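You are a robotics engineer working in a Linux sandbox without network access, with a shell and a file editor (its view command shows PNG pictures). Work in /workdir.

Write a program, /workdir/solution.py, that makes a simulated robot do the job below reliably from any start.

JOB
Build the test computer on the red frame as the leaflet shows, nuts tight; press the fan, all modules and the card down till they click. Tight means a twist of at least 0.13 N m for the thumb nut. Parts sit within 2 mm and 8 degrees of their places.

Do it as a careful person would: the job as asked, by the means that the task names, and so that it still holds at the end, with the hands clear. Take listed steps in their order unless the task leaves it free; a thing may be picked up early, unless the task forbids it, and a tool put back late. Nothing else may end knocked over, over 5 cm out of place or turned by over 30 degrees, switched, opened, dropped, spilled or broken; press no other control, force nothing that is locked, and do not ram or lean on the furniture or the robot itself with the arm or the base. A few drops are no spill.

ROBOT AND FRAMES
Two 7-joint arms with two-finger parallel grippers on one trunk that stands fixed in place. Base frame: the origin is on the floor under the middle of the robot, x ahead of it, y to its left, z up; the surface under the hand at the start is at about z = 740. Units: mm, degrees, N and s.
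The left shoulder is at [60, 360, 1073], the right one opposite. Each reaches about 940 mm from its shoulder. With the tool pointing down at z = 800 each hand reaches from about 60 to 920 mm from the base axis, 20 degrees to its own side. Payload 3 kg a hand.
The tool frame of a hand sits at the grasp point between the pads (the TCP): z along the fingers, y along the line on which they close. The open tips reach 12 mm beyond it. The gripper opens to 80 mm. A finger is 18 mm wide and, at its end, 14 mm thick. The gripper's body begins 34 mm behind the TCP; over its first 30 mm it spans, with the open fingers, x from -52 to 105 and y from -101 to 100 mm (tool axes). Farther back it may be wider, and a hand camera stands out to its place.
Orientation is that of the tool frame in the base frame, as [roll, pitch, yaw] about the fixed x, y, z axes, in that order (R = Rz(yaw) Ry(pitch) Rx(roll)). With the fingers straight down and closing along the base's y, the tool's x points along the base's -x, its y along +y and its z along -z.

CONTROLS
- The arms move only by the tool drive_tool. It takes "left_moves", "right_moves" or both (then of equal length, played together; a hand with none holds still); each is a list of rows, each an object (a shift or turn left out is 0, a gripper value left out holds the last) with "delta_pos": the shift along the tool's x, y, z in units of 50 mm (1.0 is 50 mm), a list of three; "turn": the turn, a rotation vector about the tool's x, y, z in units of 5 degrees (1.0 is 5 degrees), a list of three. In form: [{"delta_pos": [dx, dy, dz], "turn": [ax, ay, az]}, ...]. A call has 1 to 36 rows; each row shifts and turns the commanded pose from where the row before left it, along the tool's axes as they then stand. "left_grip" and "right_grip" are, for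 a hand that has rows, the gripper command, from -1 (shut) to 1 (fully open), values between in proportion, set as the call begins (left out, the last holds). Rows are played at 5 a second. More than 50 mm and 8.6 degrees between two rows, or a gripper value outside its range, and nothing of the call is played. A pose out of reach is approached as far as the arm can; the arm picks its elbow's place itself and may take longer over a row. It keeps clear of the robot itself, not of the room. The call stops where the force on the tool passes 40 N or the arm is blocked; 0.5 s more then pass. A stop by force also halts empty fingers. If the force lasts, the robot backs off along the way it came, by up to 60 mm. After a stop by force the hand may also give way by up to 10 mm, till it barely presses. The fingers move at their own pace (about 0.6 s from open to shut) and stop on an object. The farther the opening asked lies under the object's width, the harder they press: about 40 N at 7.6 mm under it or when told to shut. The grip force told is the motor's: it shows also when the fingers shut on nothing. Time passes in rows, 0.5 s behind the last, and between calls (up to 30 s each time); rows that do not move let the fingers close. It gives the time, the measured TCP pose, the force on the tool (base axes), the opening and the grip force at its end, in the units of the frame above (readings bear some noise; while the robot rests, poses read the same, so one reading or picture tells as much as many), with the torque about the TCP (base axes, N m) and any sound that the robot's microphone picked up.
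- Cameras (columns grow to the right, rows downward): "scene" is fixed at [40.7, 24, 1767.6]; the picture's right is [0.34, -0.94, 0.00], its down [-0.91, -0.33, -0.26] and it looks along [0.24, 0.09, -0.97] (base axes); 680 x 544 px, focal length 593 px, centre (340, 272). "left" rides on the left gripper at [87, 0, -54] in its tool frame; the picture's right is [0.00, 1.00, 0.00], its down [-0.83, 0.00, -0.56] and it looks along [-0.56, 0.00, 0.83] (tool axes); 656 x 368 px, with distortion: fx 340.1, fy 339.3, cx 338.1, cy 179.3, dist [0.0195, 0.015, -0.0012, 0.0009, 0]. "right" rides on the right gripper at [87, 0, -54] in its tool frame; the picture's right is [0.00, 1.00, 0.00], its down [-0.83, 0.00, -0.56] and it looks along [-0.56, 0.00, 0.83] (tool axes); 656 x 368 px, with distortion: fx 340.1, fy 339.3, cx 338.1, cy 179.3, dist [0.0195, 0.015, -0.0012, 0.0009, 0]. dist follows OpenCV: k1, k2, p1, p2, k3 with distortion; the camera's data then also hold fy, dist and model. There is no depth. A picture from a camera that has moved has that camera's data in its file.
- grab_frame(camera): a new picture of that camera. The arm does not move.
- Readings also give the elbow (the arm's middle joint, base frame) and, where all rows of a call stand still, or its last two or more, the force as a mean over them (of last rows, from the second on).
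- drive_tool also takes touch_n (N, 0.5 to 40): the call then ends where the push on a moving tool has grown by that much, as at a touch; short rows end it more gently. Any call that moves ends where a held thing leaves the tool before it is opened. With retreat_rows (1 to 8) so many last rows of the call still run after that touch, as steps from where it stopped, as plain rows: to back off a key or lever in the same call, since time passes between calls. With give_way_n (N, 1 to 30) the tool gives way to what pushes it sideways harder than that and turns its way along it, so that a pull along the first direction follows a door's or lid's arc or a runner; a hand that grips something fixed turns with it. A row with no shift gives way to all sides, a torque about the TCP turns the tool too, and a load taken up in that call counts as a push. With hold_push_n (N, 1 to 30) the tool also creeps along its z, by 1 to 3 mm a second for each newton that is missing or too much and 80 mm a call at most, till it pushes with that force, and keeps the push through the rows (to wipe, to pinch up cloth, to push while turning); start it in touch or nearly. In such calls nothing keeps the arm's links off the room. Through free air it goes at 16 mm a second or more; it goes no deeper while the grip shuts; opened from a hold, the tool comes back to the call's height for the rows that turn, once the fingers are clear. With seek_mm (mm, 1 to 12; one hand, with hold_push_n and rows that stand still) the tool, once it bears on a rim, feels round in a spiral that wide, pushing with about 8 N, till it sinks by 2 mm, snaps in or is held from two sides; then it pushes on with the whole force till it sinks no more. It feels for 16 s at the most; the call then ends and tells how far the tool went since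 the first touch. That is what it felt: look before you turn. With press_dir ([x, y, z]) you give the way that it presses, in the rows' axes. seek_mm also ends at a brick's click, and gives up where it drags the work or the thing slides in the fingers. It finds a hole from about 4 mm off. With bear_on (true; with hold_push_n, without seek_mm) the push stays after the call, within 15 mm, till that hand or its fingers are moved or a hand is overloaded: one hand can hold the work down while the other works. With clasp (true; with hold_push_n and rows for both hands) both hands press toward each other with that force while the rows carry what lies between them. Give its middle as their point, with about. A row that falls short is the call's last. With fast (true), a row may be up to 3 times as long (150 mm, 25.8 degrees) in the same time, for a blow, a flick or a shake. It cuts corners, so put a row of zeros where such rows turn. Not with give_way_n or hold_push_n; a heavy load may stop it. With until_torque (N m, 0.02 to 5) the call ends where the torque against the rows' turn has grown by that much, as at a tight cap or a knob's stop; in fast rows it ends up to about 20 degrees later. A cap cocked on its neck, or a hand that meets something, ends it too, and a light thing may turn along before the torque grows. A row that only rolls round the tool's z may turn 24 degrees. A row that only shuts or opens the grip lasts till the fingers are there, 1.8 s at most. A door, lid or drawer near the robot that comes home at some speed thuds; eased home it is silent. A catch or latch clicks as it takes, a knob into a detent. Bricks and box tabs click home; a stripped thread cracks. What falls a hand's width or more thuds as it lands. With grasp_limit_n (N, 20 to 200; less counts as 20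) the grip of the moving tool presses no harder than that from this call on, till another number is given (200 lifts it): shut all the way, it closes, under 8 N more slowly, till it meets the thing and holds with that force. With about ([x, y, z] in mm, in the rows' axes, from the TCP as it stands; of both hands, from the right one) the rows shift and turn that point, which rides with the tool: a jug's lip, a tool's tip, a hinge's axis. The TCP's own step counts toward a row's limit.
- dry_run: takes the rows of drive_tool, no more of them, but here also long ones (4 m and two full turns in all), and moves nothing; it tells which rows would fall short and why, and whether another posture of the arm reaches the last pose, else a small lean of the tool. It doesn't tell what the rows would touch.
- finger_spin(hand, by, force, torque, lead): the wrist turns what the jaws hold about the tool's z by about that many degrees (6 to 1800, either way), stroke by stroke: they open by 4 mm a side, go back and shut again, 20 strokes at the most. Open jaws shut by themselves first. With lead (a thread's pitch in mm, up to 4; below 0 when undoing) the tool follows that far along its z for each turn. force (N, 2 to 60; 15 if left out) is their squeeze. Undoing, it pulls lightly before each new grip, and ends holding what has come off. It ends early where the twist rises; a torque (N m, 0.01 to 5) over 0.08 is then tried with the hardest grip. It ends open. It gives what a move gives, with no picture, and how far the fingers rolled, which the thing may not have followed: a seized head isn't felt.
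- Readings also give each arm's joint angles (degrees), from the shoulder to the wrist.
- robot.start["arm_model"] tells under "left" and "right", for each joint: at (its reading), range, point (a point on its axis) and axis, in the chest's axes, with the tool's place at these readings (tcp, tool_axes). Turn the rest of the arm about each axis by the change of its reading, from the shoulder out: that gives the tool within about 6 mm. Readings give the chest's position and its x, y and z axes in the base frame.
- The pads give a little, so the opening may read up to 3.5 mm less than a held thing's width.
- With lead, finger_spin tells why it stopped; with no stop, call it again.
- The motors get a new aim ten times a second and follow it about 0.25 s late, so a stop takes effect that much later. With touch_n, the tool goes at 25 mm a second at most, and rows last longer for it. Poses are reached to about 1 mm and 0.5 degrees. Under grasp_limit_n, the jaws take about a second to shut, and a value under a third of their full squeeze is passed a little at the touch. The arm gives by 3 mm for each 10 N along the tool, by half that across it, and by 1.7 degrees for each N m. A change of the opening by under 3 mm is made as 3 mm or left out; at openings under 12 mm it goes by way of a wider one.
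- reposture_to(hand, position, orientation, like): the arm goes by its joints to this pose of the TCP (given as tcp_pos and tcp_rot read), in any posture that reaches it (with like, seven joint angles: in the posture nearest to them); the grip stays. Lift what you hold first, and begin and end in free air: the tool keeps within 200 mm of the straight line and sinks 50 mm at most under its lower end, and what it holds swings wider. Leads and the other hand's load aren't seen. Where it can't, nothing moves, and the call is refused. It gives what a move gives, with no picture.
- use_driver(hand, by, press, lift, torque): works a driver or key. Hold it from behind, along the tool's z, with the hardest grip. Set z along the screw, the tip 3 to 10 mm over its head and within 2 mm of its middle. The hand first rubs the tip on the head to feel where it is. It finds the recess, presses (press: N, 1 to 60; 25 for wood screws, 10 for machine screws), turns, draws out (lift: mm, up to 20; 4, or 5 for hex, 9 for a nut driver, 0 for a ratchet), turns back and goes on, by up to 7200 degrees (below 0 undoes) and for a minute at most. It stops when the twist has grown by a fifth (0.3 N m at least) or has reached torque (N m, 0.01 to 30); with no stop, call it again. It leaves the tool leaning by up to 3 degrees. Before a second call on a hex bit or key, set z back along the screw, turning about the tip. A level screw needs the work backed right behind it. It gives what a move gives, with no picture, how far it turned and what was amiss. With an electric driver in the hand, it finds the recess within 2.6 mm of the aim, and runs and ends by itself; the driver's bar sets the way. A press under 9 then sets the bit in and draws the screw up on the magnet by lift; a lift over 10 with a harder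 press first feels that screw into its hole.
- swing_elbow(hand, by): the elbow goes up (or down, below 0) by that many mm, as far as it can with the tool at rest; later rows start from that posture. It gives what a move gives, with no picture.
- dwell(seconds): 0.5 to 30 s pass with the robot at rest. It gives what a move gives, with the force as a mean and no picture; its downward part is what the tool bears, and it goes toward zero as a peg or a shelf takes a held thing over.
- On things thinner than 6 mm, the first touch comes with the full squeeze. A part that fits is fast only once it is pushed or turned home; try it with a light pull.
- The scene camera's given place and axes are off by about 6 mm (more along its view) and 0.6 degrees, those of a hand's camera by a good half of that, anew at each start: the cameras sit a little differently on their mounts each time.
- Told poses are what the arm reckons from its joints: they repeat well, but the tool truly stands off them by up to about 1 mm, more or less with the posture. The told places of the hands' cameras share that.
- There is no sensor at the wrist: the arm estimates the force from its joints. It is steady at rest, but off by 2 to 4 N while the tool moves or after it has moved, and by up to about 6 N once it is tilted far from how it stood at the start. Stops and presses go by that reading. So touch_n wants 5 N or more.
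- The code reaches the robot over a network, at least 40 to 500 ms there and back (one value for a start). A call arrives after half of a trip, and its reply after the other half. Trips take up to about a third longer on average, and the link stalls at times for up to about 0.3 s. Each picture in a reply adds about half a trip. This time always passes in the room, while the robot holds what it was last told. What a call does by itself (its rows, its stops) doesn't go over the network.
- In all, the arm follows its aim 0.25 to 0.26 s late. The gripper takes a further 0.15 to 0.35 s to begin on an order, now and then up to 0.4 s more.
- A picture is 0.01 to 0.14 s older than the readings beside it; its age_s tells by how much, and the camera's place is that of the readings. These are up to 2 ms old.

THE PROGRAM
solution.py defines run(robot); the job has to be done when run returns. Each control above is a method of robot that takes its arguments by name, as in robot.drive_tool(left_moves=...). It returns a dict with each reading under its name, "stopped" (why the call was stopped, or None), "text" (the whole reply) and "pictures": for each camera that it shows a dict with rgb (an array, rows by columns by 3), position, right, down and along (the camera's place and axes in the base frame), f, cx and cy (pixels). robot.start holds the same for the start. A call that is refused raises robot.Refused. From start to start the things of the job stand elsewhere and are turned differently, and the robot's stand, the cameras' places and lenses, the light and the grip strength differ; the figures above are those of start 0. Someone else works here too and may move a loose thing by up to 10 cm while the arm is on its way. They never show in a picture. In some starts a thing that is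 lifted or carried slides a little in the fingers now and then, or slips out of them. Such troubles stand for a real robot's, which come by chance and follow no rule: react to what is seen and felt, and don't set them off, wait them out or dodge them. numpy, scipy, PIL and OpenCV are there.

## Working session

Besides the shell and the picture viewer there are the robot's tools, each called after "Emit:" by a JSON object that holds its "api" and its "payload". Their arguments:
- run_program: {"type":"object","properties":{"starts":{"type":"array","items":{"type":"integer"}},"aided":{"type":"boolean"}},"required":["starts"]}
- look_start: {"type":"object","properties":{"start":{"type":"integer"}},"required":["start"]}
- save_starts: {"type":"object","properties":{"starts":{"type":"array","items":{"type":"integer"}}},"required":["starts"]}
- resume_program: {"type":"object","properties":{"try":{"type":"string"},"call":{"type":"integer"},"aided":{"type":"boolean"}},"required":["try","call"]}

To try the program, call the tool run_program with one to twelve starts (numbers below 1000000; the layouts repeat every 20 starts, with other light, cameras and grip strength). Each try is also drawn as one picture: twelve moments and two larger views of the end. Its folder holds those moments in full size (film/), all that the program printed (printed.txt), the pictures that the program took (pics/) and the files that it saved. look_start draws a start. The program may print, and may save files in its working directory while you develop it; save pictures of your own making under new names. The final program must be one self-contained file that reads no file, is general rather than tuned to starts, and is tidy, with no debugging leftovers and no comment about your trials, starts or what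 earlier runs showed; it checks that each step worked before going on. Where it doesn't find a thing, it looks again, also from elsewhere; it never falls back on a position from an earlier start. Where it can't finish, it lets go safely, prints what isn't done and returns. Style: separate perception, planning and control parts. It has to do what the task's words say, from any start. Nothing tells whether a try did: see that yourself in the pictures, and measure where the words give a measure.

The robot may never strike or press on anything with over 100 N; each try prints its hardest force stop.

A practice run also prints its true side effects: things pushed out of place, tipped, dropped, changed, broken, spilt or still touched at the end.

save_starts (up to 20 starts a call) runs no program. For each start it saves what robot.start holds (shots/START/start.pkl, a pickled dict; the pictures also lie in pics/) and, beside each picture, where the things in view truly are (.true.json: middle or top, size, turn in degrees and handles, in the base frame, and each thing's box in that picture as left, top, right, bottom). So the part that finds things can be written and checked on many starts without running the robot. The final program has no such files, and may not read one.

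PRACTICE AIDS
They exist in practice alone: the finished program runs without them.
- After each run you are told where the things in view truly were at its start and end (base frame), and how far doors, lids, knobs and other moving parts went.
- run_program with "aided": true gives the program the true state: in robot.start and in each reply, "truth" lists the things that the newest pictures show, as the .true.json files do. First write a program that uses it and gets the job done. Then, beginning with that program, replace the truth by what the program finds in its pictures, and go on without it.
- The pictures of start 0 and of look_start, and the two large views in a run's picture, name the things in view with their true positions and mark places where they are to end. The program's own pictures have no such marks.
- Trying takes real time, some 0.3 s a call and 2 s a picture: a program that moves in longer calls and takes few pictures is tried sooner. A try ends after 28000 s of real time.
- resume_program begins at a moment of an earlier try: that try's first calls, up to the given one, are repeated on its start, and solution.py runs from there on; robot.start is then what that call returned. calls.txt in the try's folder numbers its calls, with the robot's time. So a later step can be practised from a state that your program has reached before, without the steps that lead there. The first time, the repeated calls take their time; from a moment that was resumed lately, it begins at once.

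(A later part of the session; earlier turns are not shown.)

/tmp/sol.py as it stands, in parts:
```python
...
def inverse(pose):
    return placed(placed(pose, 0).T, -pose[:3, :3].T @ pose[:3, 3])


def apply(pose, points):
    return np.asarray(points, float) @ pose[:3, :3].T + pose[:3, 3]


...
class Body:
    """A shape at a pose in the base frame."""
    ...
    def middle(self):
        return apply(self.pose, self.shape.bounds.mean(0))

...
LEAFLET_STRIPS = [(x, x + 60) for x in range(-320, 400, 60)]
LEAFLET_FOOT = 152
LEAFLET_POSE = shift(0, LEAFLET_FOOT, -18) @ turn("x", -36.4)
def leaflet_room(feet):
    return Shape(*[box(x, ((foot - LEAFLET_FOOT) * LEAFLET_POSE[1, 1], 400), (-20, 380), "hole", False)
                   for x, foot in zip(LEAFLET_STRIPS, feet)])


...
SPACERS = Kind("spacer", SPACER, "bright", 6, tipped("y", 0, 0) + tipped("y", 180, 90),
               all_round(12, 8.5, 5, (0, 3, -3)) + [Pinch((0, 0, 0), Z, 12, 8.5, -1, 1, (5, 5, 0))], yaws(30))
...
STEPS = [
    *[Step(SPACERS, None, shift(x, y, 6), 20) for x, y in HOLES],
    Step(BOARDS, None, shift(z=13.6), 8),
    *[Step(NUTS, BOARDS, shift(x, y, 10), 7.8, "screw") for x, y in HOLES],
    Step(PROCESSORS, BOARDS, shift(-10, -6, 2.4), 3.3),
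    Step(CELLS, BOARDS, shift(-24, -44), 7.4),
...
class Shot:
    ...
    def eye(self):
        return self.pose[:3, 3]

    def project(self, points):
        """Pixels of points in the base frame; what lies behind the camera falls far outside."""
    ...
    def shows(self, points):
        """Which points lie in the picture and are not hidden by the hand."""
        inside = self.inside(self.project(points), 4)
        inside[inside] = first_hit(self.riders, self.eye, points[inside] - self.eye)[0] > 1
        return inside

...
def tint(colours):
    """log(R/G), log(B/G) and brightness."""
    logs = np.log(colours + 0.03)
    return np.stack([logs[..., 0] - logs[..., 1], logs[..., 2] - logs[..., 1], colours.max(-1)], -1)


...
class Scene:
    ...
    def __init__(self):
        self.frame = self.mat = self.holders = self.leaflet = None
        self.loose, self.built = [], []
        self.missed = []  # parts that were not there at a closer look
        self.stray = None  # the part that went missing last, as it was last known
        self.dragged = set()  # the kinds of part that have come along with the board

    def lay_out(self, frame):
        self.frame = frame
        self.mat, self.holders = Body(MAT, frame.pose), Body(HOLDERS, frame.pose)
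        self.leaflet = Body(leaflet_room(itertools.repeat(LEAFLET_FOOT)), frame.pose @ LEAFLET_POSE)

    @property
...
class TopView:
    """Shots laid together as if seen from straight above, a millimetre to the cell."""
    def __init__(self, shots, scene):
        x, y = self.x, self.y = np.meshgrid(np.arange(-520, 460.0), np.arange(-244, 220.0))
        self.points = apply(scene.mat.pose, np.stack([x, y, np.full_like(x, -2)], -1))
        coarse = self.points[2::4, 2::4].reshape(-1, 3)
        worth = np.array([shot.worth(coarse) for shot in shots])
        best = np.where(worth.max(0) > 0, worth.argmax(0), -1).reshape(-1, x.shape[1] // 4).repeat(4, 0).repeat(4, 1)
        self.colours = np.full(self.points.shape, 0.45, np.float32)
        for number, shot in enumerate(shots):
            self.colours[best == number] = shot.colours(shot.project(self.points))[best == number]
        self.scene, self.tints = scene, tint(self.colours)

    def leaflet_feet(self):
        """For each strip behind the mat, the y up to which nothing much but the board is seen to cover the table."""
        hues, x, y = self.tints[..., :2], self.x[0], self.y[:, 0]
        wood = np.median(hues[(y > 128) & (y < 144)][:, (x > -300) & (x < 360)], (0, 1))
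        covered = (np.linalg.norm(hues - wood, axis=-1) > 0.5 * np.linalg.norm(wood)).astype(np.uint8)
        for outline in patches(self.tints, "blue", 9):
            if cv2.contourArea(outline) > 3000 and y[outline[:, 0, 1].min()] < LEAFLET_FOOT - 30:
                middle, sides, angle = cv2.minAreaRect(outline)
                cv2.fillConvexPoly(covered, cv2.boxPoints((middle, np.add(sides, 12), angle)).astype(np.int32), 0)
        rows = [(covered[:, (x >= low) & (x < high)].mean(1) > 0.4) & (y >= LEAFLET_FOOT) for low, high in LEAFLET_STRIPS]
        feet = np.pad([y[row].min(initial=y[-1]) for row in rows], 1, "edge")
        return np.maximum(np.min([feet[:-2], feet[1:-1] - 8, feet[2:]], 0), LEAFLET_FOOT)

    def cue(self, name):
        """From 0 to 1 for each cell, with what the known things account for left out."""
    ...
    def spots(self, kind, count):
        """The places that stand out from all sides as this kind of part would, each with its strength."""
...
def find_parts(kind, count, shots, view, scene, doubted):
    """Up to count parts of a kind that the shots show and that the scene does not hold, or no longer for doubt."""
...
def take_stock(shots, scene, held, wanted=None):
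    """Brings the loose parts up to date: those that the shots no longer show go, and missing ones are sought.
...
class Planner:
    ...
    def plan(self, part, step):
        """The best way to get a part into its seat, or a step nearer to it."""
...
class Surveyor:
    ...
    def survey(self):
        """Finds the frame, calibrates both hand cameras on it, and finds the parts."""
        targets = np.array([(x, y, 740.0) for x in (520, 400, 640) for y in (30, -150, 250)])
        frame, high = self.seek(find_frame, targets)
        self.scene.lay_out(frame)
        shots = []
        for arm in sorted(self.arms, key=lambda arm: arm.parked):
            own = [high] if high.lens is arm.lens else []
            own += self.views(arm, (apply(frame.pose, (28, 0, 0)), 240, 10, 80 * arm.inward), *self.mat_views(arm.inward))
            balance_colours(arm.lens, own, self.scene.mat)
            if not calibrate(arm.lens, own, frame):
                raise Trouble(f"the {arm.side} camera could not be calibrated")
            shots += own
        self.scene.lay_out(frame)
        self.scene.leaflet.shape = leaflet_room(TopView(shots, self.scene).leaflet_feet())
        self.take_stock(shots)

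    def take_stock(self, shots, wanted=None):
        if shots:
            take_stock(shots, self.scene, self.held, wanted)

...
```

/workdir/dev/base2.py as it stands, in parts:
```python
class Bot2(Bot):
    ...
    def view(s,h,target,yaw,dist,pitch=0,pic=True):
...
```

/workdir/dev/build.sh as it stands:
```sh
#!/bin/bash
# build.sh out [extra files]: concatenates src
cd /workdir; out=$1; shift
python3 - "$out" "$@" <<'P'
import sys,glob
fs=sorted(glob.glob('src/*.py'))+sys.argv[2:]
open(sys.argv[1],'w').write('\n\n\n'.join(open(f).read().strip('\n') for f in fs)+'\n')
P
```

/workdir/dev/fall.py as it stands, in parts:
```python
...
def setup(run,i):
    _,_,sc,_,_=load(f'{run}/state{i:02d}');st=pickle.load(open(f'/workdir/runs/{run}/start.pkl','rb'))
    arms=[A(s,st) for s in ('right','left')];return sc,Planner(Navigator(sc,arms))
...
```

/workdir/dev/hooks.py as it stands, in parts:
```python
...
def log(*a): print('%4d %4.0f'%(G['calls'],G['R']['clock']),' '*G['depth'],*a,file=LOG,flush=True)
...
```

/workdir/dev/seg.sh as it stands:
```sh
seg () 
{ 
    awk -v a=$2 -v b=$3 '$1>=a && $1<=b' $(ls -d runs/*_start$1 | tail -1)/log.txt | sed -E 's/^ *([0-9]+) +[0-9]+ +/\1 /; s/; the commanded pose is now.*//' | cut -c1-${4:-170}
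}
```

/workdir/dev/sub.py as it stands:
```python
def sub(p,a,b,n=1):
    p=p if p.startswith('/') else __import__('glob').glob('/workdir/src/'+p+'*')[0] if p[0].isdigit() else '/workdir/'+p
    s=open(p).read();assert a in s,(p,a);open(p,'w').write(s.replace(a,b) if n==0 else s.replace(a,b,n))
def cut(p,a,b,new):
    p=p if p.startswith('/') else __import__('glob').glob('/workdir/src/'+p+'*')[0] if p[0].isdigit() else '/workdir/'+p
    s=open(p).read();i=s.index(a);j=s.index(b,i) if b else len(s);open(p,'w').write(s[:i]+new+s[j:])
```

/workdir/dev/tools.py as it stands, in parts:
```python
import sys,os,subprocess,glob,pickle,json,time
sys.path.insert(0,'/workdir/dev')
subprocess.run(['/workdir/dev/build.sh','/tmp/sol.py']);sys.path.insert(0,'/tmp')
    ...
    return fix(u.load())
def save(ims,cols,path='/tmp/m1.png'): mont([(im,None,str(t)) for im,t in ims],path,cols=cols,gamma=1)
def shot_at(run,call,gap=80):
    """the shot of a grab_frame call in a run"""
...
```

```bash
cd /workdir; cat > /tmp/t_d.py <<'EOF'
import sys;sys.path.insert(0,'/workdir/dev')
from fall import *
from tools import shot_at
r='063_start614'
ims=[]
for c in (24,28,30,34,37,39,41,44,46,48):
    s=shot_at(r,c)
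    P=np.array([[639,153,746.],[611,75,746]])
    px=s.project(P);print(c,s.eye.round(),px.round().tolist(),s.shows(P))
    im=(np.clip(s.raw*s.lens.balance,0,1)**0.75*255).astype('uint8').copy()
    for p,col in zip(px,((255,0,0),(0,255,0))):
        if np.abs(p).max()<2000: cv2.circle(im,(int(p[0]),int(p[1])),18,col,1)
    cv2.putText(im,str(c),(5,20),0,0.7,(255,255,0),2)
    ims.append(im)
im=np.vstack([np.hstack(ims[i:i+2]) for i in (0,2,4,6)])
cv2.imwrite('/tmp/m1.png',im[...,::-1])
EOF
dev/py /tmp/t_d.py; grep -n "def take_stock" -A45 src/38_tracking.py; grep -n "SPACERS *=" -A8 src/26_kinds.py
```

```text
24 [526.  78. 864.] [[521.0, 227.0], [347.0, 190.0]] [ True  True]
28 [ 616.   72. 1033.] [[436.0, 207.0], [343.0, 175.0]] [ True  True]
30 [ 599.  137. 1025.] [[391.0, 82.0], [340.0, 171.0]] [ True  True]
34 [ 505. -195.  857.] [[1259.0, 255.0], [1059.0, 200.0]] [False False]
37 [ 365.   98. 1081.] [[395.0, 455.0], [315.0, 425.0]] [False False]
39 [ 361. -171. 1081.] [[685.0, 475.0], [594.0, 438.0]] [False False]
41 [ 521. -171. 1082.] [[677.0, 300.0], [591.0, 269.0]] [False  True]
44 [ 530.   99. 1083.] [[394.0, 289.0], [315.0, 261.0]] [ True  True]
46 [ 365.  369. 1083.] [[116.0, 466.0], [31.0, 440.0]] [False False]
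48 [ 524.  368. 1084.] [[121.0, 298.0], [39.0, 271.0]] [ True  True]
159:def take_stock(shots, scene, held, wanted=None):
160-    """Brings the loose parts up to date: those that the shots no longer show go, and missing ones are sought.
161-
162-    A wanted kind is also sought in what was taken for something else with some doubt.
163-    """
164-    doubted = []
165-    for part in list(scene.loose):
166-        others = [body for body in scene.bodies if body is not part]
167-        near = best_shots(shots, part.middle, part.kind.spot, 2, others)
168-        near = [shot for shot in near if shot.shows(part.cloud).mean() > 0.9]
169-        if near and (part.score < SURE + 0.08 * bool(wanted) or evidence(part, near, others) < SEEN - 0.08):
170-            scene.loose.remove(part)
171-            doubted.append(part)
172-    view, doubtful = TopView(shots, scene), []
173-    for kind in KIT:
174-        if kind is wanted:
175-            scene.loose = [part for part in scene.loose if part not in doubtful]
176-        if scene.missing(kind, held) > 0:
177-            found = find_parts(kind, scene.missing(kind, held), shots, view, scene, doubted)
178-            scene.loose += found
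179-            doubtful += [part for part in found if part.score < SURE + 0.08]
180-    scene.loose += [part for part in doubtful if not accounted_for(part, scene.loose)]
65:SPACERS = Kind("spacer", SPACER, "bright", 6, tipped("y", 0, 0) + tipped("y", 180, 90),
66-               all_round(12, 8.5, 5, (0, 3, -3)) + [Pinch((0, 0, 0), Z, 12, 8.5, -1, 1, (5, 5, 0))], yaws(30))
67-NUTS = Kind("thumb nut", NUT, "gold", 10, tipped("y", 0, 0, 180) + tipped("y", 360, 45, 90), all_round(20, 10, 2),
68-            yaws(30))
69-BOARDS = Kind("board", BOARD, "blue", 80, tipped("y", 360, 0), [Pinch((-10, 9, 3.5), X, 42.5, 10, 16)])
70-PROCESSORS = Kind("processor", PROCESSOR, "green", 22, tipped("y", 90, 0),
71-                  [Pinch((0, 0, 0.9), Y, 38, 10, low=True), Pinch((0, 0, 3.2), Y, 31.4, 10.9, 10, 7),
72-                   Pinch((0, 0, 0.9), X, 38, 10, -1, low=True),
73-                   *[Pinch(off * along + 0.9 * Z, across, 38, 10, -1, 3, low=True)
```

View /tmp/m1.png

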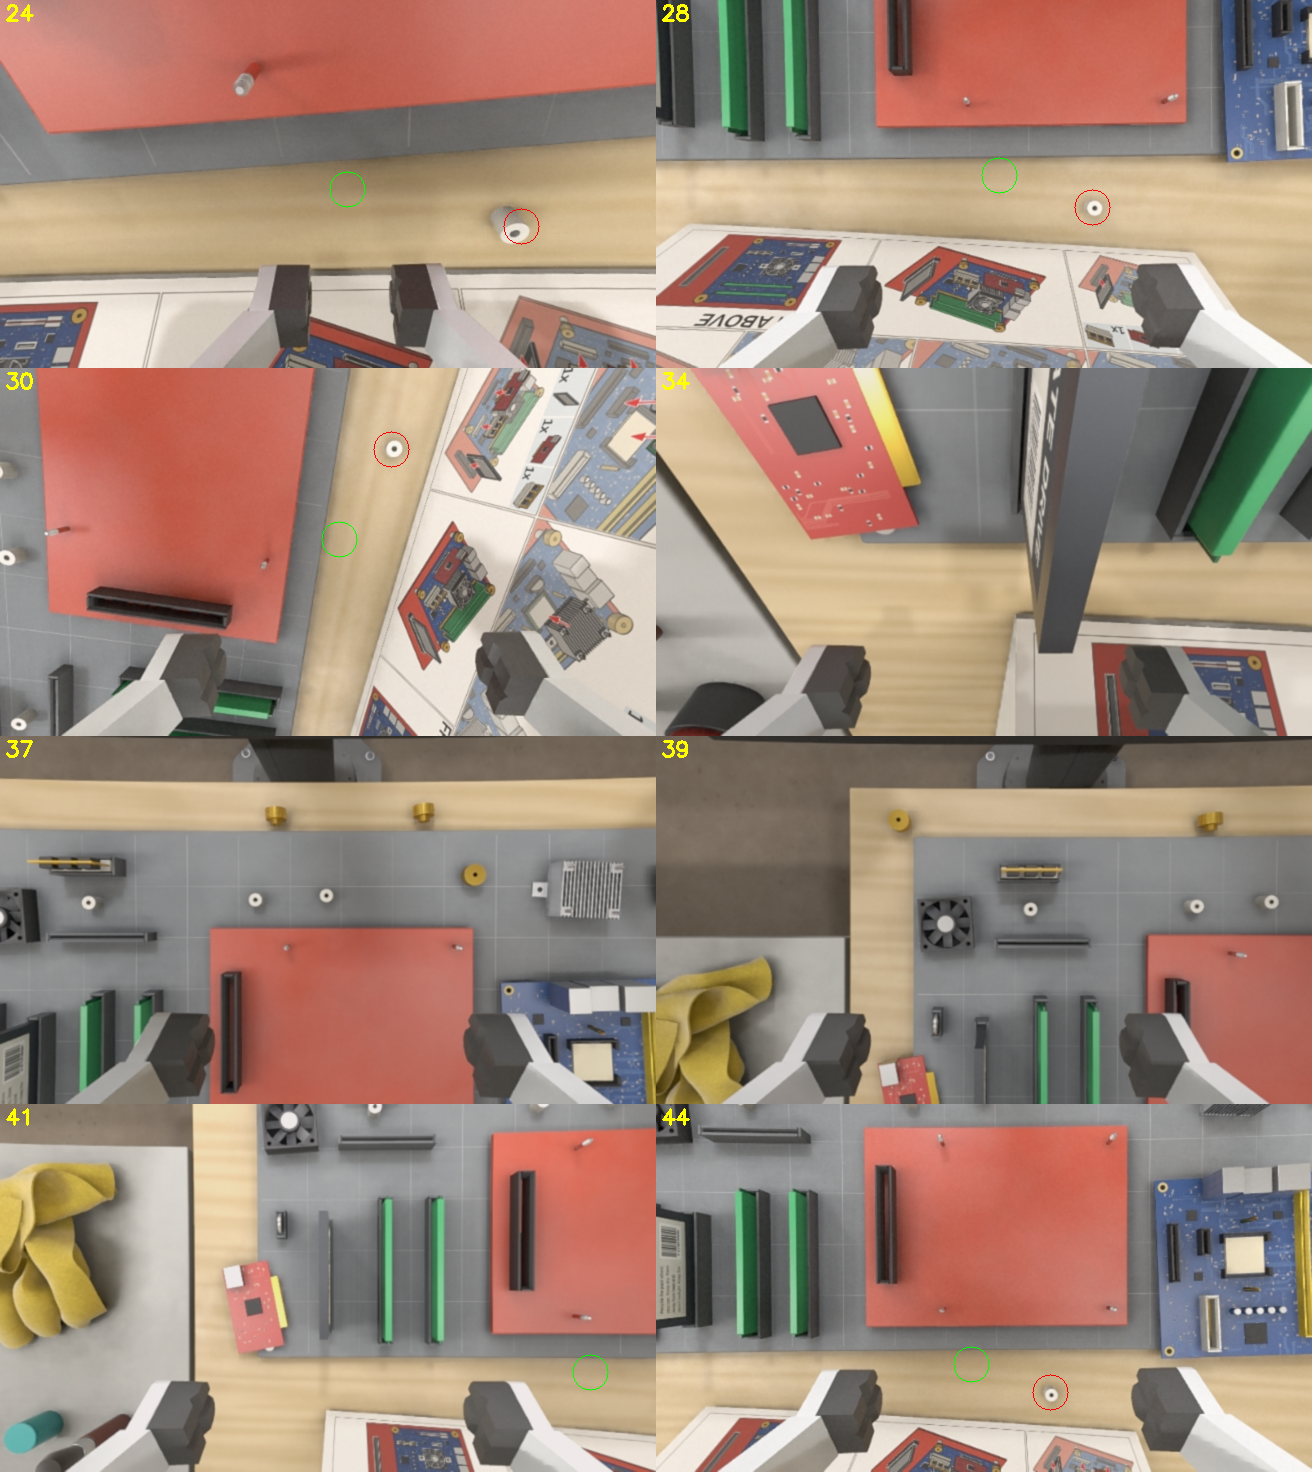

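```bash
cd /workdir; sed -n 60,80p src/25_parts.py; cat dev/fall.py | head -40; cat > /tmp/t_e.py <<'EOF'
import sys;sys.path.insert(0,'/workdir/dev')
from fall import *
from tools import shot_at
r='063_start614';sc,pl=setup(r,0)
sp=[p for p in sc.loose if p.kind is SPACERS and p.middle[0]>600][0];sc.loose.remove(sp);sc.missed.append(sp);sc.stray=sp
print(apply(inverse(sc.mat.pose),np.array([639,153,746.])))
print(sc.leaflet.shape.low.round(),sc.leaflet.shape.high.round())
for calls in ((28,30),(44,46,48)):
    shots=[shot_at(r,c) for c in calls]
    v=TopView(shots,sc)
    for p,s in v.spots(SPACERS,8): print(p.round(),round(s,2))
    cv2.imwrite('/tmp/m%d.png'%len(calls),np.vstack([(np.clip(v.colours,0,1)**0.75*255).astype('uint8')[...,::-1],cv2.cvtColor((v.cue('bright')*255).astype('uint8'),cv2.COLOR_GRAY2BGR)]))
    print([(p.middle.round(),round(p.score,2)) for p in find_parts(SPACERS,1,shots,v,sc,[])])
EOF
dev/py /tmp/t_e.py
```

```text
TABLE = np.array([(-520, -238), (438, 220)])  # the part of the table where things may lie
FRAME_TOP = 758.0  # the frame on the mat on the table

# The room beside and behind the work place in which other things may stand, and that round an arm's column.
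SURROUNDINGS = Shape(box((440, 900), (-120, 600), (-20, 140), "hole", False),
                     box(900, (190, 600), (-20, 140), "hole", False))
COLUMN = Shape(*[cylinder(0, 0, radius, z, "white") for radius, z in ((104, (-350, -225)), (88, (-225, -75)), (130, 75))])

# The leaflet leans back behind the mat. Its room is made of strips, each with its foot at a y of its own.
LEAFLET_STRIPS = [(x, x + 60) for x in range(-320, 400, 60)]
LEAFLET_FOOT = 152
LEAFLET_POSE = shift(0, LEAFLET_FOOT, -18) @ turn("x", -36.4)


def leaflet_room(feet):
    return Shape(*[box(x, ((foot - LEAFLET_FOOT) * LEAFLET_POSE[1, 1], 400), (-20, 380), "hole", False)
                   for x, foot in zip(LEAFLET_STRIPS, feet)])
"""a crude rigid-body drop simulation, to get plausible rest poses for testing the planner"""
from t_plan import *
from scipy.ndimage import map_coordinates
H=1.25
class Field:
    def __init__(s,sc,skip=None):
        s.T=sc.mat.pose;s.lo=np.array([-480,-260,-24.]);n=np.ceil((np.array([470,240,110])-s.lo)/H).astype(int);s.n=n
        s.D=np.full(n,4,np.float32);s.D[:]=np.minimum(s.lo[2]+H*np.arange(n[2])+18,4)
        for b in [sc.mat,*sc.bodies]:
            if b is skip: continue
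            P=inverse(s.T)@b.pose;S=b.shape
            for i in range(len(S.low)):
                if b is sc.mat and i: continue
                c=apply(P,list(itertools.product(*np.c_[S.low[i],S.high[i]])));a=np.clip(((c.min(0)-4-s.lo)/H).astype(int),0,n);z=np.clip(((c.max(0)+5-s.lo)/H).astype(int),0,n)
                g=np.stack(np.meshgrid(*[np.arange(a[k],z[k]) for k in range(3)],indexing='ij'),-1)*H+s.lo
                if not g.size: continue
                one=object.__new__(Shape);one.low,one.high,one.axis=S.low[i:i+1].copy(),S.high[i:i+1],S.axis[i:i+1]
                if b is sc.mat or b is sc.holders: one.low[0,2]-=20
                if b is sc.frame and i==0: one.low[0,2]=-30
                d=one.distance(apply(inverse(P),g.reshape(-1,3))).reshape(g.shape[:3]);sl=tuple(slice(a[k],z[k]) for k in range(3));s.D[sl]=np.minimum(s.D[sl],d)
    def at(s,p): return map_coordinates(s.D,((p-s.lo)/H).T,order=1,mode='nearest')
    def near(s,p):
        i=np.clip(((p-s.lo)/H+0.5).astype(int),0,s.n-1);return s.D[i[...,0],i[...,1],i[...,2]]
def fall(F,kind,poses,vel,rng,mu=0.6,T=0.9):
    S=kind.shape;g=rng.uniform(*S.bounds,(20000,3));g=g[S.distance(g)<0];com=g.mean(0);r=g-com;I=np.eye(3)*(r**2).sum(1).mean()-r.T@r/len(r);Ii=np.linalg.inv(I)
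    c=S.surface(max(S.radius/11,2.5));c=c[S.distance(c)>-0.3]-com
    P=inverse(F.T)@np.array(poses);R=P[:,:3,:3].copy();x=P[:,:3,3]+R@com;v=np.array(vel)@F.T[:3,:3];B=len(x);w=rng.normal(size=(B,3))*2.5;dt=3e-4
    for it in range(int(T/dt)):
        rr=c@R.transpose(0,2,1);p=rr+x[:,None];b,j=np.nonzero(F.near(p)<1.0);v[:,2]-=9810*dt
        if len(b):
            q=p[b,j];d=F.at(q);k=d<0;b,j,q,d=b[k],j[k],q[k],d[k]
        if len(b):
            n=unit(np.stack([F.at(q+e)-F.at(q-e) for e in 0.4*np.eye(3)],1));a=rr[b,j];cnt=np.bincount(b,minlength=B)[b];Iw=(R@Ii@R.transpose(0,2,1))[b]
            u=v[b]+np.cross(w[b],a);un=(u*n).sum(1);ut=u-un[:,None]*n;t=unit(ut)
            mass=lambda e:1/(1+(np.cross(a,e)*np.einsum('nij,nj->ni',Iw,np.cross(a,e))).sum(1))
            jn=np.maximum(mass(n)*(0.35*(-un)+60*np.minimum(-d,1.5)),0)/cnt;jt=np.minimum(mu*jn,0.7*mass(t)*np.linalg.norm(ut,axis=1)/cnt)
            J=jn[:,None]*n-jt[:,None]*t;np.add.at(v,b,J);np.add.at(w,b,np.einsum('nij,nj->ni',Iw,np.cross(a,J)))
            touching=np.bincount(b,minlength=B)>0;w[touching]*=1-dt*(8 if kind.round or kind is CELLS else 2)
        x+=v*dt;R=Rotation.from_rotvec(w*dt).as_matrix()@R
    P[:,:3,:3]=R;P[:,:3,3]=x-R@com;return F.T@P
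[-24.51 163.13 -12.  ]
[[-320.   47.  -20.]
 [-260.   47.  -20.]
 [-200.    3.  -20.]
 [-140.    0.  -20.]
 [ -80.    3.  -20.]
 [ -20.   23.  -20.]
 [  40.   19.  -20.]
 [ 100.   17.  -20.]
 [ 160.   14.  -20.]
 [ 220.   10.  -20.]
 [ 280.    9.  -20.]
 [ 340.   15.  -20.]] [[-260.  400.  380.]
 [-200.  400.  380.]
 [-140.  400.  380.]
 [ -80.  400.  380.]
 [ -20.  400.  380.]
 [  40.  400.  380.]
 [ 100.  400.  380.]
 [ 160.  400.  380.]
 [ 220.  400.  380.]
 [ 280.  400.  380.]
 [ 340.  400.  380.]
 [ 400.  400.  380.]]
[588. 311. 756.] 1.0
[544. 310. 756.] 0.89
[549. 213. 756.] 0.83
[ 584. -190.  756.] 0.79
[624. 309. 756.] 0.69
[563. 311. 756.] 0.52
[667.  43. 756.] 0.49
[588. -96. 756.] 0.41
[]
[441. 293. 756.] 1.0
[440. 362. 756.] 0.46
[441. 323. 756.] 0.37
[367. 339. 756.] 0.3
[ 472. -209.  756.] 0.26
[ 546. -145.  756.] 0.25
[349. 355. 756.] 0.25
[592. 297. 756.] 0.24
[(array([433., 302., 754.]), np.float64(0.27))]
```

View /tmp/m2.png

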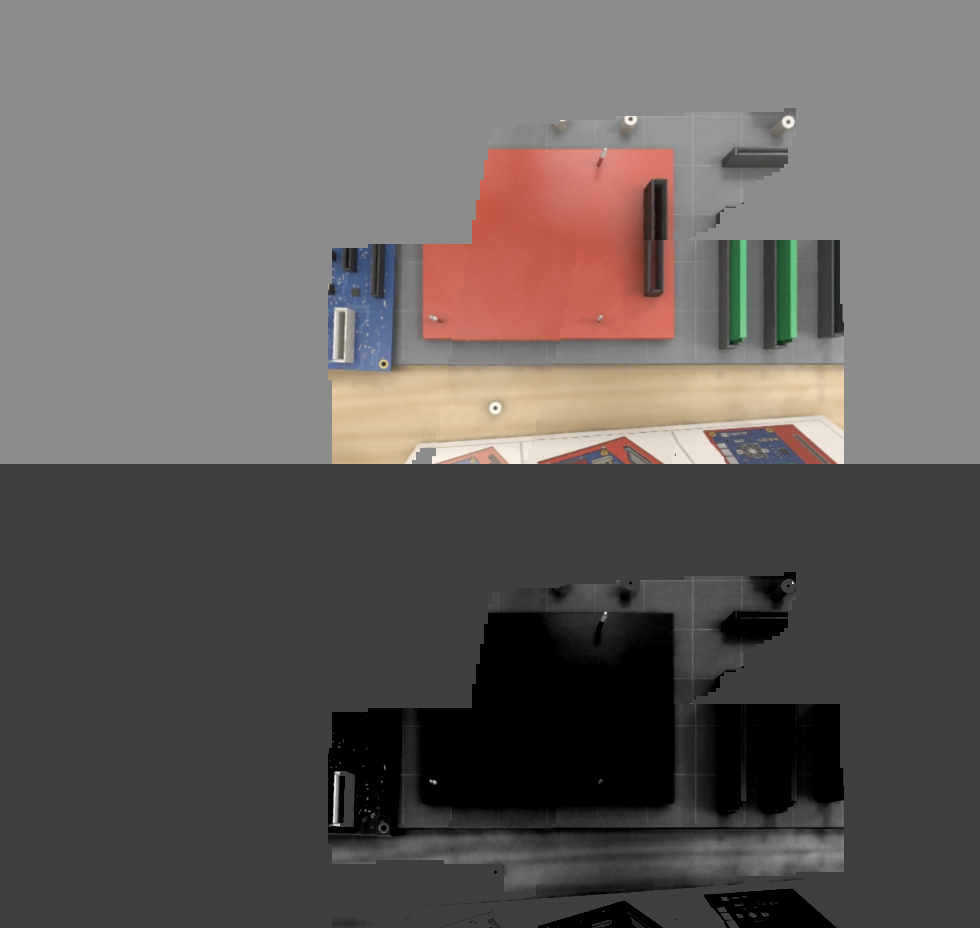

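```bash
cd /workdir; cat > dev/e.py <<'EOF'
from sub import *
sub('35','''        self.frame = self.mat = self.holders = self.leaflet = None
''','''        self.frame = self.mat = self.holders = self.leaflet = None
        self.feet = np.full(len(LEAFLET_STRIPS), LEAFLET_FOOT)  # how far the table is known to be bare
''')
sub('35','''        self.leaflet = Body(leaflet_room(itertools.repeat(LEAFLET_FOOT)), frame.pose @ LEAFLET_POSE)
''','''        self.leaflet = Body(leaflet_room(self.feet), frame.pose @ LEAFLET_POSE)

    def clear_up_to(self, feet):
        """Takes the leaflet's room back where the table has been seen to be bare."""
        self.feet = np.maximum(self.feet, feet)
        self.leaflet.shape = leaflet_room(self.feet)
''')
sub('25','''def leaflet_room(feet):
    return''','''def leaflet_room(feet):
    """Each strip begins a little before its own foot, and no later than its neighbours' feet."""
    feet = np.pad(feet, 1, "edge")
    feet = np.maximum(np.min([feet[:-2], feet[1:-1] - 8, feet[2:]], 0), LEAFLET_FOOT)
    return''')
sub('35','''        self.scene, self.tints = scene, tint(self.colours)
''','''        self.scene, self.tints, self.seen = scene, tint(self.colours), best >= 0
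''')
sub('35','''        wood = np.median(hues[(y > 128) & (y < 144)][:, (x > -300) & (x < 360)], (0, 1))
        covered = (np.linalg.norm(hues - wood, axis=-1) > 0.5 * np.linalg.norm(wood)).astype(np.uint8)
''','''        table = hues[self.seen & (np.abs(self.y - 136) < 8) & (np.abs(self.x - 30) < 330)]
        wood = np.median(table, 0) if len(table) > 1500 else np.zeros(2)
        covered = (np.linalg.norm(hues - wood, axis=-1) >= 0.5 * np.linalg.norm(wood)).astype(np.uint8)
''')
sub('35','''        feet = np.pad([y[row].min(initial=y[-1]) for row in rows], 1, "edge")
        return np.maximum(np.min([feet[:-2], feet[1:-1] - 8, feet[2:]], 0), LEAFLET_FOOT)
''','''        return [y[row].min(initial=y[-1]) for row in rows]
''')
sub('38','''    view, doubtful = TopView(shots, scene), []
''','''    view, doubtful = TopView(shots, scene), []
    scene.clear_up_to(view.leaflet_feet())
''')
sub('65','''        self.scene.leaflet.shape = leaflet_room(TopView(shots, self.scene).leaflet_feet())
''','')
EOF
dev/py dev/e.py; grep -n "leaflet" src/*.py | grep -v "^src/35\|^src/25"; grep -n "def shot_at" -A14 dev/tools.py; grep -n "def setup" -A14 dev/t_plan.py
cat > /tmp/t_e.py <<'EOF'
import sys;sys.path.insert(0,'/workdir/dev')
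from fall import *
from tools import shot_at
r='063_start614';sc,pl=setup(r,0)
sc.feet=np.full(len(LEAFLET_STRIPS),LEAFLET_FOOT)
d='/workdir/runs/'+r
grabs=[int(l.split()[0]) for l in open(d+'/calls.txt') if l.strip().endswith('grab_frame')]
v=TopView([shot_at(r,c) for c in grabs if c<=20],sc);print(v.leaflet_feet());sc.clear_up_to(v.leaflet_feet())
cv2.imwrite('/tmp/m1.png',(np.clip(v.colours,0,1)**0.75*255).astype('uint8')[...,::-1])
sp=[p for p in sc.loose if p.kind is SPACERS and p.middle[0]>600][0];sc.loose.remove(sp);sc.missed.append(sp);sc.stray=sp
shots=[shot_at(r,c) for c in (28,30)]
take_stock(shots,sc,[],SPACERS);print(sc.feet)
for p in sc.loose:
    if p.kind is SPACERS: 
        P=pl.plan(p,STEPS[0]);print(p.middle.round(),round(p.score,2),P and P.cost)
EOF
dev/py /tmp/t_e.py
```

```text
src/00_head.py:1:"""Builds the test computer on the red frame, as the leaflet shows."""
src/26_kinds.py:141:    """One part of the leaflet: its seat on the frame (base None) or on another part, and how it is made fast.
src/36_strays.py:14:        bodies = [scene.mat, *scene.bodies, scene.leaflet, *shot.riders]
src/38_tracking.py:173:    scene.clear_up_to(view.leaflet_feet())
102:def shot_at(run,call,gap=80):
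103-    """the shot of a grab_frame call in a run"""
104-    d=glob.glob('/workdir/runs/'+run+'*')[0]
105-    grabs=[int(l.split()[0]) for l in open(d+'/calls.txt') if l.strip().endswith('grab_frame')]
106-    pics=sorted((f for f in glob.glob(d+'/pics/*.png') if not os.path.basename(f).startswith('000')),key=lambda f:int(os.path.basename(f).split('_')[0]))
107-    assert len(grabs)==len(pics),(len(grabs),len(pics))
108-    call-=sum(1 for l in open(d+'/log.txt') if 'REFUSED' in l and int(l.split()[0])<call)
109-    f=pics[grabs.index(call)];side=f[:-4].split('_')[-1]
110-    A=load(sorted(glob.glob(d+'/state*.pk'))[0])[3][side=='left']
111-    s=Shot(load_pic(f),A[0]);s.tool=s.told@inverse(A[1]);s.riders=[Body(fingers(round(gap)),s.tool)];return s
[np.float64(219.0), np.float64(219.0), np.float64(216.0), np.float64(156.0), np.float64(193.0), np.float64(189.0), np.float64(184.0), np.float64(181.0), np.float64(177.0), np.float64(173.0), np.float64(171.0), np.float64(216.0)]
[219. 219. 219. 204. 196. 192. 187. 183. 179. 174. 172. 216.]
[ 357. -136.  754.] 0.78 0.6993536742882975
[350.  86. 754.] 0.72 0.7195857551832354
[354.  19. 754.] 0.65 0.7579391397704698
[640. 154. 746.] 0.63 0.7843094261826473
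```

```bash
cd /workdir; . dev/seg.sh; seg 615 262 335 220 | head -50; echo; seg 617 770 790 220; echo; seg 618 655 690 200 | head -30
```

```text
263 stroke True [503.7  51.8 794.8 155.  -91.3   0.3] F[-2.8  0.1 -1.7] gap 17.8 [0.0, -0.01, 0.07]
266 stroke True [ 503.8   51.   794.2 -154.1   92.3    0. ] F[0.6 2.  0.1] gap 17.8 [-0.16, 0.02, -0.08]
268 ! finger_spin ['fingers rolled: 212.0', 'strokes: 4', 'stopped: the twist at the wrist rose to the torque asked for']
271 base board 0.73 [-0.1 -0.1  0.  -0.3] total [ 0.   1.5  0.4 -0.2]
271 sits True 0.75 [-0.2 -0.3  0.8] t0.7 
271 === step 7 thumb nut real 1132
271 take nut [ 217.7 -171.6  746.9] t0 right cost 8.0 lean 7 open 33  
275 ! drive_tool ['right hand out of reach, approached as far as the arm can: row 3 (row 3: joint 4 at its end (1 is at the shoulder); short by 17.0 ']
275 TROUBLE Trouble the right hand was stopped on its way
275 take nut [ 222.2 -240.4  746.9] t0 right cost 9.9 lean 22 open 33  
279 reloc nut 0.80 [-0.3  0.  -0.   0.   0.   0. ] t0 
281 reloc nut 0.57 [0.2 0.1 0.  0.  0.  0. ] t0 
283 closed gap 18.8 [ 0.2 -0.3 -0.4] F [-0.1 -2.   0.2]
288 held 0.68 [-0.2  0.  -0.2 -0.  -0.4 -0. ] [0.1 0.  9.4]  
288 base board 0.69 [ 0.  -0.1  0.   0.2] total [ 0.1  1.4  0.4 -0. ]
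290 held 0.66 [ 0.1 -0.  -0.1  0.  -0.1 -0. ] [0.2 0.  9.3]  
290 base board 0.57 [-0.  -0.4  0.3 -0. ] total [ 0.   1.   0.7 -0.1]
293 touch_down 1 left 10.7 (-0.1 0.3|-0.1 0.1 0.40)  -> left 3.4 (0.0 -0.1|-0.1 0.1 0.30) F[-1.  -1.2 -0.1] gap 18.8
298 stroke True [ 348.3  206.8  796.8  -69.3 -165.7    0.3] F[ 0.8 -0.2 -2.8] gap 17.8 [-0.08, 0.17, -0.03]
301 stroke True [348.6 206.7 797.   74.  164.   -0.1] F[ 0.7 -2.2 -0.8] gap 18.8 [0.15, 0.29, 0.0]
303 stroke True [ 348.2  207.1  797.3  -73.9 -164.    -0.3] F[ 0.5 -0.6 -0.1] gap 18.8 [-0.17, 0.15, -0.08]
306 stroke True [348.6 207.1 796.   74.2 163.9   0.1] F[-1.2 -1.6 -0.4] gap 17.8 [0.16, 0.11, 0.11]
308 stroke True [ 348.7  206.7  795.3  -73.4 -164.1    0. ] F[-0.2 -1.3  0.2] gap 19.1 [-0.07, 0.16, 0.11]
311 stroke True [348.7 206.5 794.6  73.1 164.5   0. ] F[ 0.4 -1.8 -0.1] gap 17.8 [0.08, 0.24, 0.07]
316 stroke True [348.3 206.9 794.7  72.8 164.6   0.1] F[-1.1  0.1  0.6] gap 18.8 [-0.04, 0.22, 0.14]
318 ! finger_spin ['fingers rolled: 164.0', 'strokes: 4', 'stopped: the twist at the wrist rose to the torque asked for']
321 base board 0.56 [ 0.1  0.3  0.1 -0. ] total [ 0.2  1.3  0.8 -0.1]
321 sits True 0.71 [ 0.2 -0.2 -0.5] t0.1 
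321 === step 8 thumb nut real 1387
321 take nut [ 217.7 -171.6  746.9] t0 right cost 4.7 lean 7 open 33  
324 ! drive_tool ['right hand out of reach, approached as far as the arm can: row 3 (row 3: joint 4 at its end (1 is at the shoulder); short by 17.0 ']
324 TROUBLE Trouble the right hand was stopped on its way
324 take nut [ 217.7 -171.6  746.9] t0 right cost 10.4 lean 22 open 33  
327 ! drive_tool ["right hand out of reach, approached as far as the arm can: row 2 (row 2: the arm would meet the robot's body; short by 19.0 mm and"]
327 TROUBLE Trouble the right hand was stopped on its way
327 take nut [ 217.7 -171.6  746.9] t0 left cost 12.9 lean 0 open 33  
332 reloc nut 0.52 [-1.4  0.2 -0.   0.   0.   0. ] t0 
334 reloc nut 0.79 [ 0.  -0.1  0.   0.   0.   0. ] t0 

770 take card [287.7  18.4 754.8] t90 right cost 13.3 lean 37 open 29  handover
772 REFUSED reposture_to it found no way there; nothing moved [ 46.   4.  13. 148.  84.  36.  43.] [ 76.  18.   0. 124. -27.  69. -27.] [241.  70. 883.]
774 REFUSED reposture_to it found no way there; nothing moved [ 69. -17.  -2. 145.  -1.  52.   0.] [ 76.  18.   0. 124. -27.  69. -27.] [241.  70. 883.]
776 REFUSED reposture_to it found no way there; nothing moved [ 68. -17.  -3. 144.  -1.  52.   1.] [ 76.  18.   0. 124. -27.  69. -27.] [241.  70. 883.]
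779 REFUSED reposture_to it found no way there; nothing moved [ 69. -17.  -2. 145.  -1.  52.   0.] [ 76.  18.   0. 124. -27.  69. -27.] [241.  70. 883.]
782 ! drive_tool ['right hand out of reach, approached as far as the arm can: row 4 (row 4: the arm would meet the other arm; short by 6.0 mm and 0.0']
782 TROUBLE Trouble the right hand was stopped on its way
782 take card [287.7  18.4 754.8] t90 right cost 16.8 lean 29 open 29  handover
786 reloc card 0.73 [-1.1  2.  -1.1  5.1  3.   0.9] t90 
788 reloc card 0.64 [ 0.1 -0.1  0.1 -0.  -0.2 -0. ] t90 
790 closed gap 14.4 [ 0.2 -0.2  0.6] F [-1.8 -0.1  2.2]

661 ! drive_tool ['stopped in row 1 (right hand): the force on the tool passed its limit at 40 N (the readings are from after the stop); the commande']
661 closed gap 14.5 [ 0.7 -0.7  0.2] F [-0.8 -2.2  3. ]
666 SEEK 0.03 0.05 [0. 0. 0. 0. 0. 0.]
666 held 0.03 [ 0.1 -0.   0.   0.  -0.1  0. ] [ 22.8 -40.   34.9]  
671 TROUBLE Trouble the card is not seen in the other hand
672 SEEK 0.04 0.05 [0. 0. 0. 0. 0. 0.]
672 held 0.04 [-0.2 -0.  -0.  -0.  -0.3  0. ] [ 22.6 -40.   34.9]  
672 EXAMINE firm False
672 examined False False False
678 SEEK 0.32 0.05 [-7.  -0.1 18.5  0.3 -6.9 -0.5]
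678 held 0.32 [-7.  -0.2 18.5  0.3 -6.9 -0.5] [ 15.6 -40.2  53.4]  
680 touch_down 1 left -37.1 (177.3 -392.7|-39.7 -85.9 -48.96)  -> left -47.2 (177.7 -392.4|-39.7 -85.9 -48.96) F[-0.2 -0.4  1.4] gap 19.1
686 take card [ 664.1 -230.9  752.6] t90 right cost 22.6 lean 15 open 33  handover
689 reloc card 0.58 [ 0.2 -3.6 -5.1  7.9  4.6 -0.4] t81 
689 take card [ 664.5 -234.6  751.6] t81 right cost 18.6 lean 31 open 29  handover
```

```bash
cd /workdir; cat > /tmp/t_f.py <<'EOF'
import sys;sys.path.insert(0,'/workdir/dev')
from fall import *
from tools import shot_at
half=int(sys.argv[1])
for n in list(range(612,624))[half::2]:
    r='063_start%d'%n;sc,pl=setup(r,0);d='/workdir/runs/'+r
    grabs=[int(l.split()[0]) for l in open(d+'/calls.txt') if l.strip().endswith('grab_frame')]
    refs=[int(l.split()[0]) for l in open(d+'/log.txt') if 'REFUSED' in l]
    def num(g):
        c=g
        while c-sum(x<c for x in refs)!=g or c in refs: c+=1
        return c
    end=[int(l.split()[0]) for l in open(d+'/log.txt') if '=== step 0' in l][0]
    first=np.array(TopView([shot_at(r,num(g)) for g in grabs if num(g)<=end],sc).leaflet_feet());best=first.copy()
    for g in [g for g in grabs if num(g)>end]:
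        s=shot_at(r,num(g))
        if s.eye[2]>930 and s.shows(apply(sc.mat.pose,[(u,170,-10) for u in range(-300,380,40)])).any():
            best=np.maximum(best,TopView([s],sc).leaflet_feet())
    print(n,first.astype(int),'\n   ',best.astype(int),flush=True)
EOF
(timeout 200 dev/py /tmp/t_f.py 0 > /tmp/o0 2>&1 & sleep 2; timeout 200 dev/py /tmp/t_f.py 1 > /tmp/o1 2>&1; wait); cat /tmp/o0 /tmp/o1
```

```text
612 [219 219 219 205 162 161 163 165 166 168 170 219] 
    [219 219 219 205 162 161 163 165 167 168 171 219]
614 [219 219 216 156 193 189 184 181 177 173 171 216] 
    [219 219 219 204 196 192 188 183 179 174 172 219]
616 [216 219 187 187 186 186 187 186 185 184 219 219] 
    [219 219 189 189 187 186 187 186 185 190 219 219]
618 [219 219 219 211 200 189 177 165 158 219 219 219] 
    [219 219 219 211 200 189 177 165 158 219 219 219]
620 [219 219 219 219 161 160 159 160 159 155 154 208] 
    [219 219 219 219 162 161 160 219 159 157 156 219]
622 [219 219 219 195 188 193 197 203 205 209 213 219] 
    [219 219 219 195 188 193 197 203 205 209 213 219]
613 [219 219 152 152 154 159 163 167 164 212 219 212] 
    [219 219 152 153 158 162 166 170 172 212 219 219]
615 [165 219 219 219 206 201 197 190 184 177 171 219] 
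    [165 219 219 219 209 204 198 191 185 179 171 219]
617 [219 189 187 188 186 185 183 184 219 219 219 219] 
    [219 189 188 188 186 185 183 184 219 219 219 219]
619 [215 204 193 184 172 161 152 169 219 219 219 219] 
    [215 204 193 184 172 161 152 178 219 219 219 219]
621 [219 219 216 179 184 191 198 206 214 216 219 216] 
    [219 219 219 184 189 196 203 208 214 217 219 219]
623 [219 219 219 219 180 174 169 165 159 152 152 219] 
    [219 219 219 219 180 174 169 165 159 152 152 219]
```

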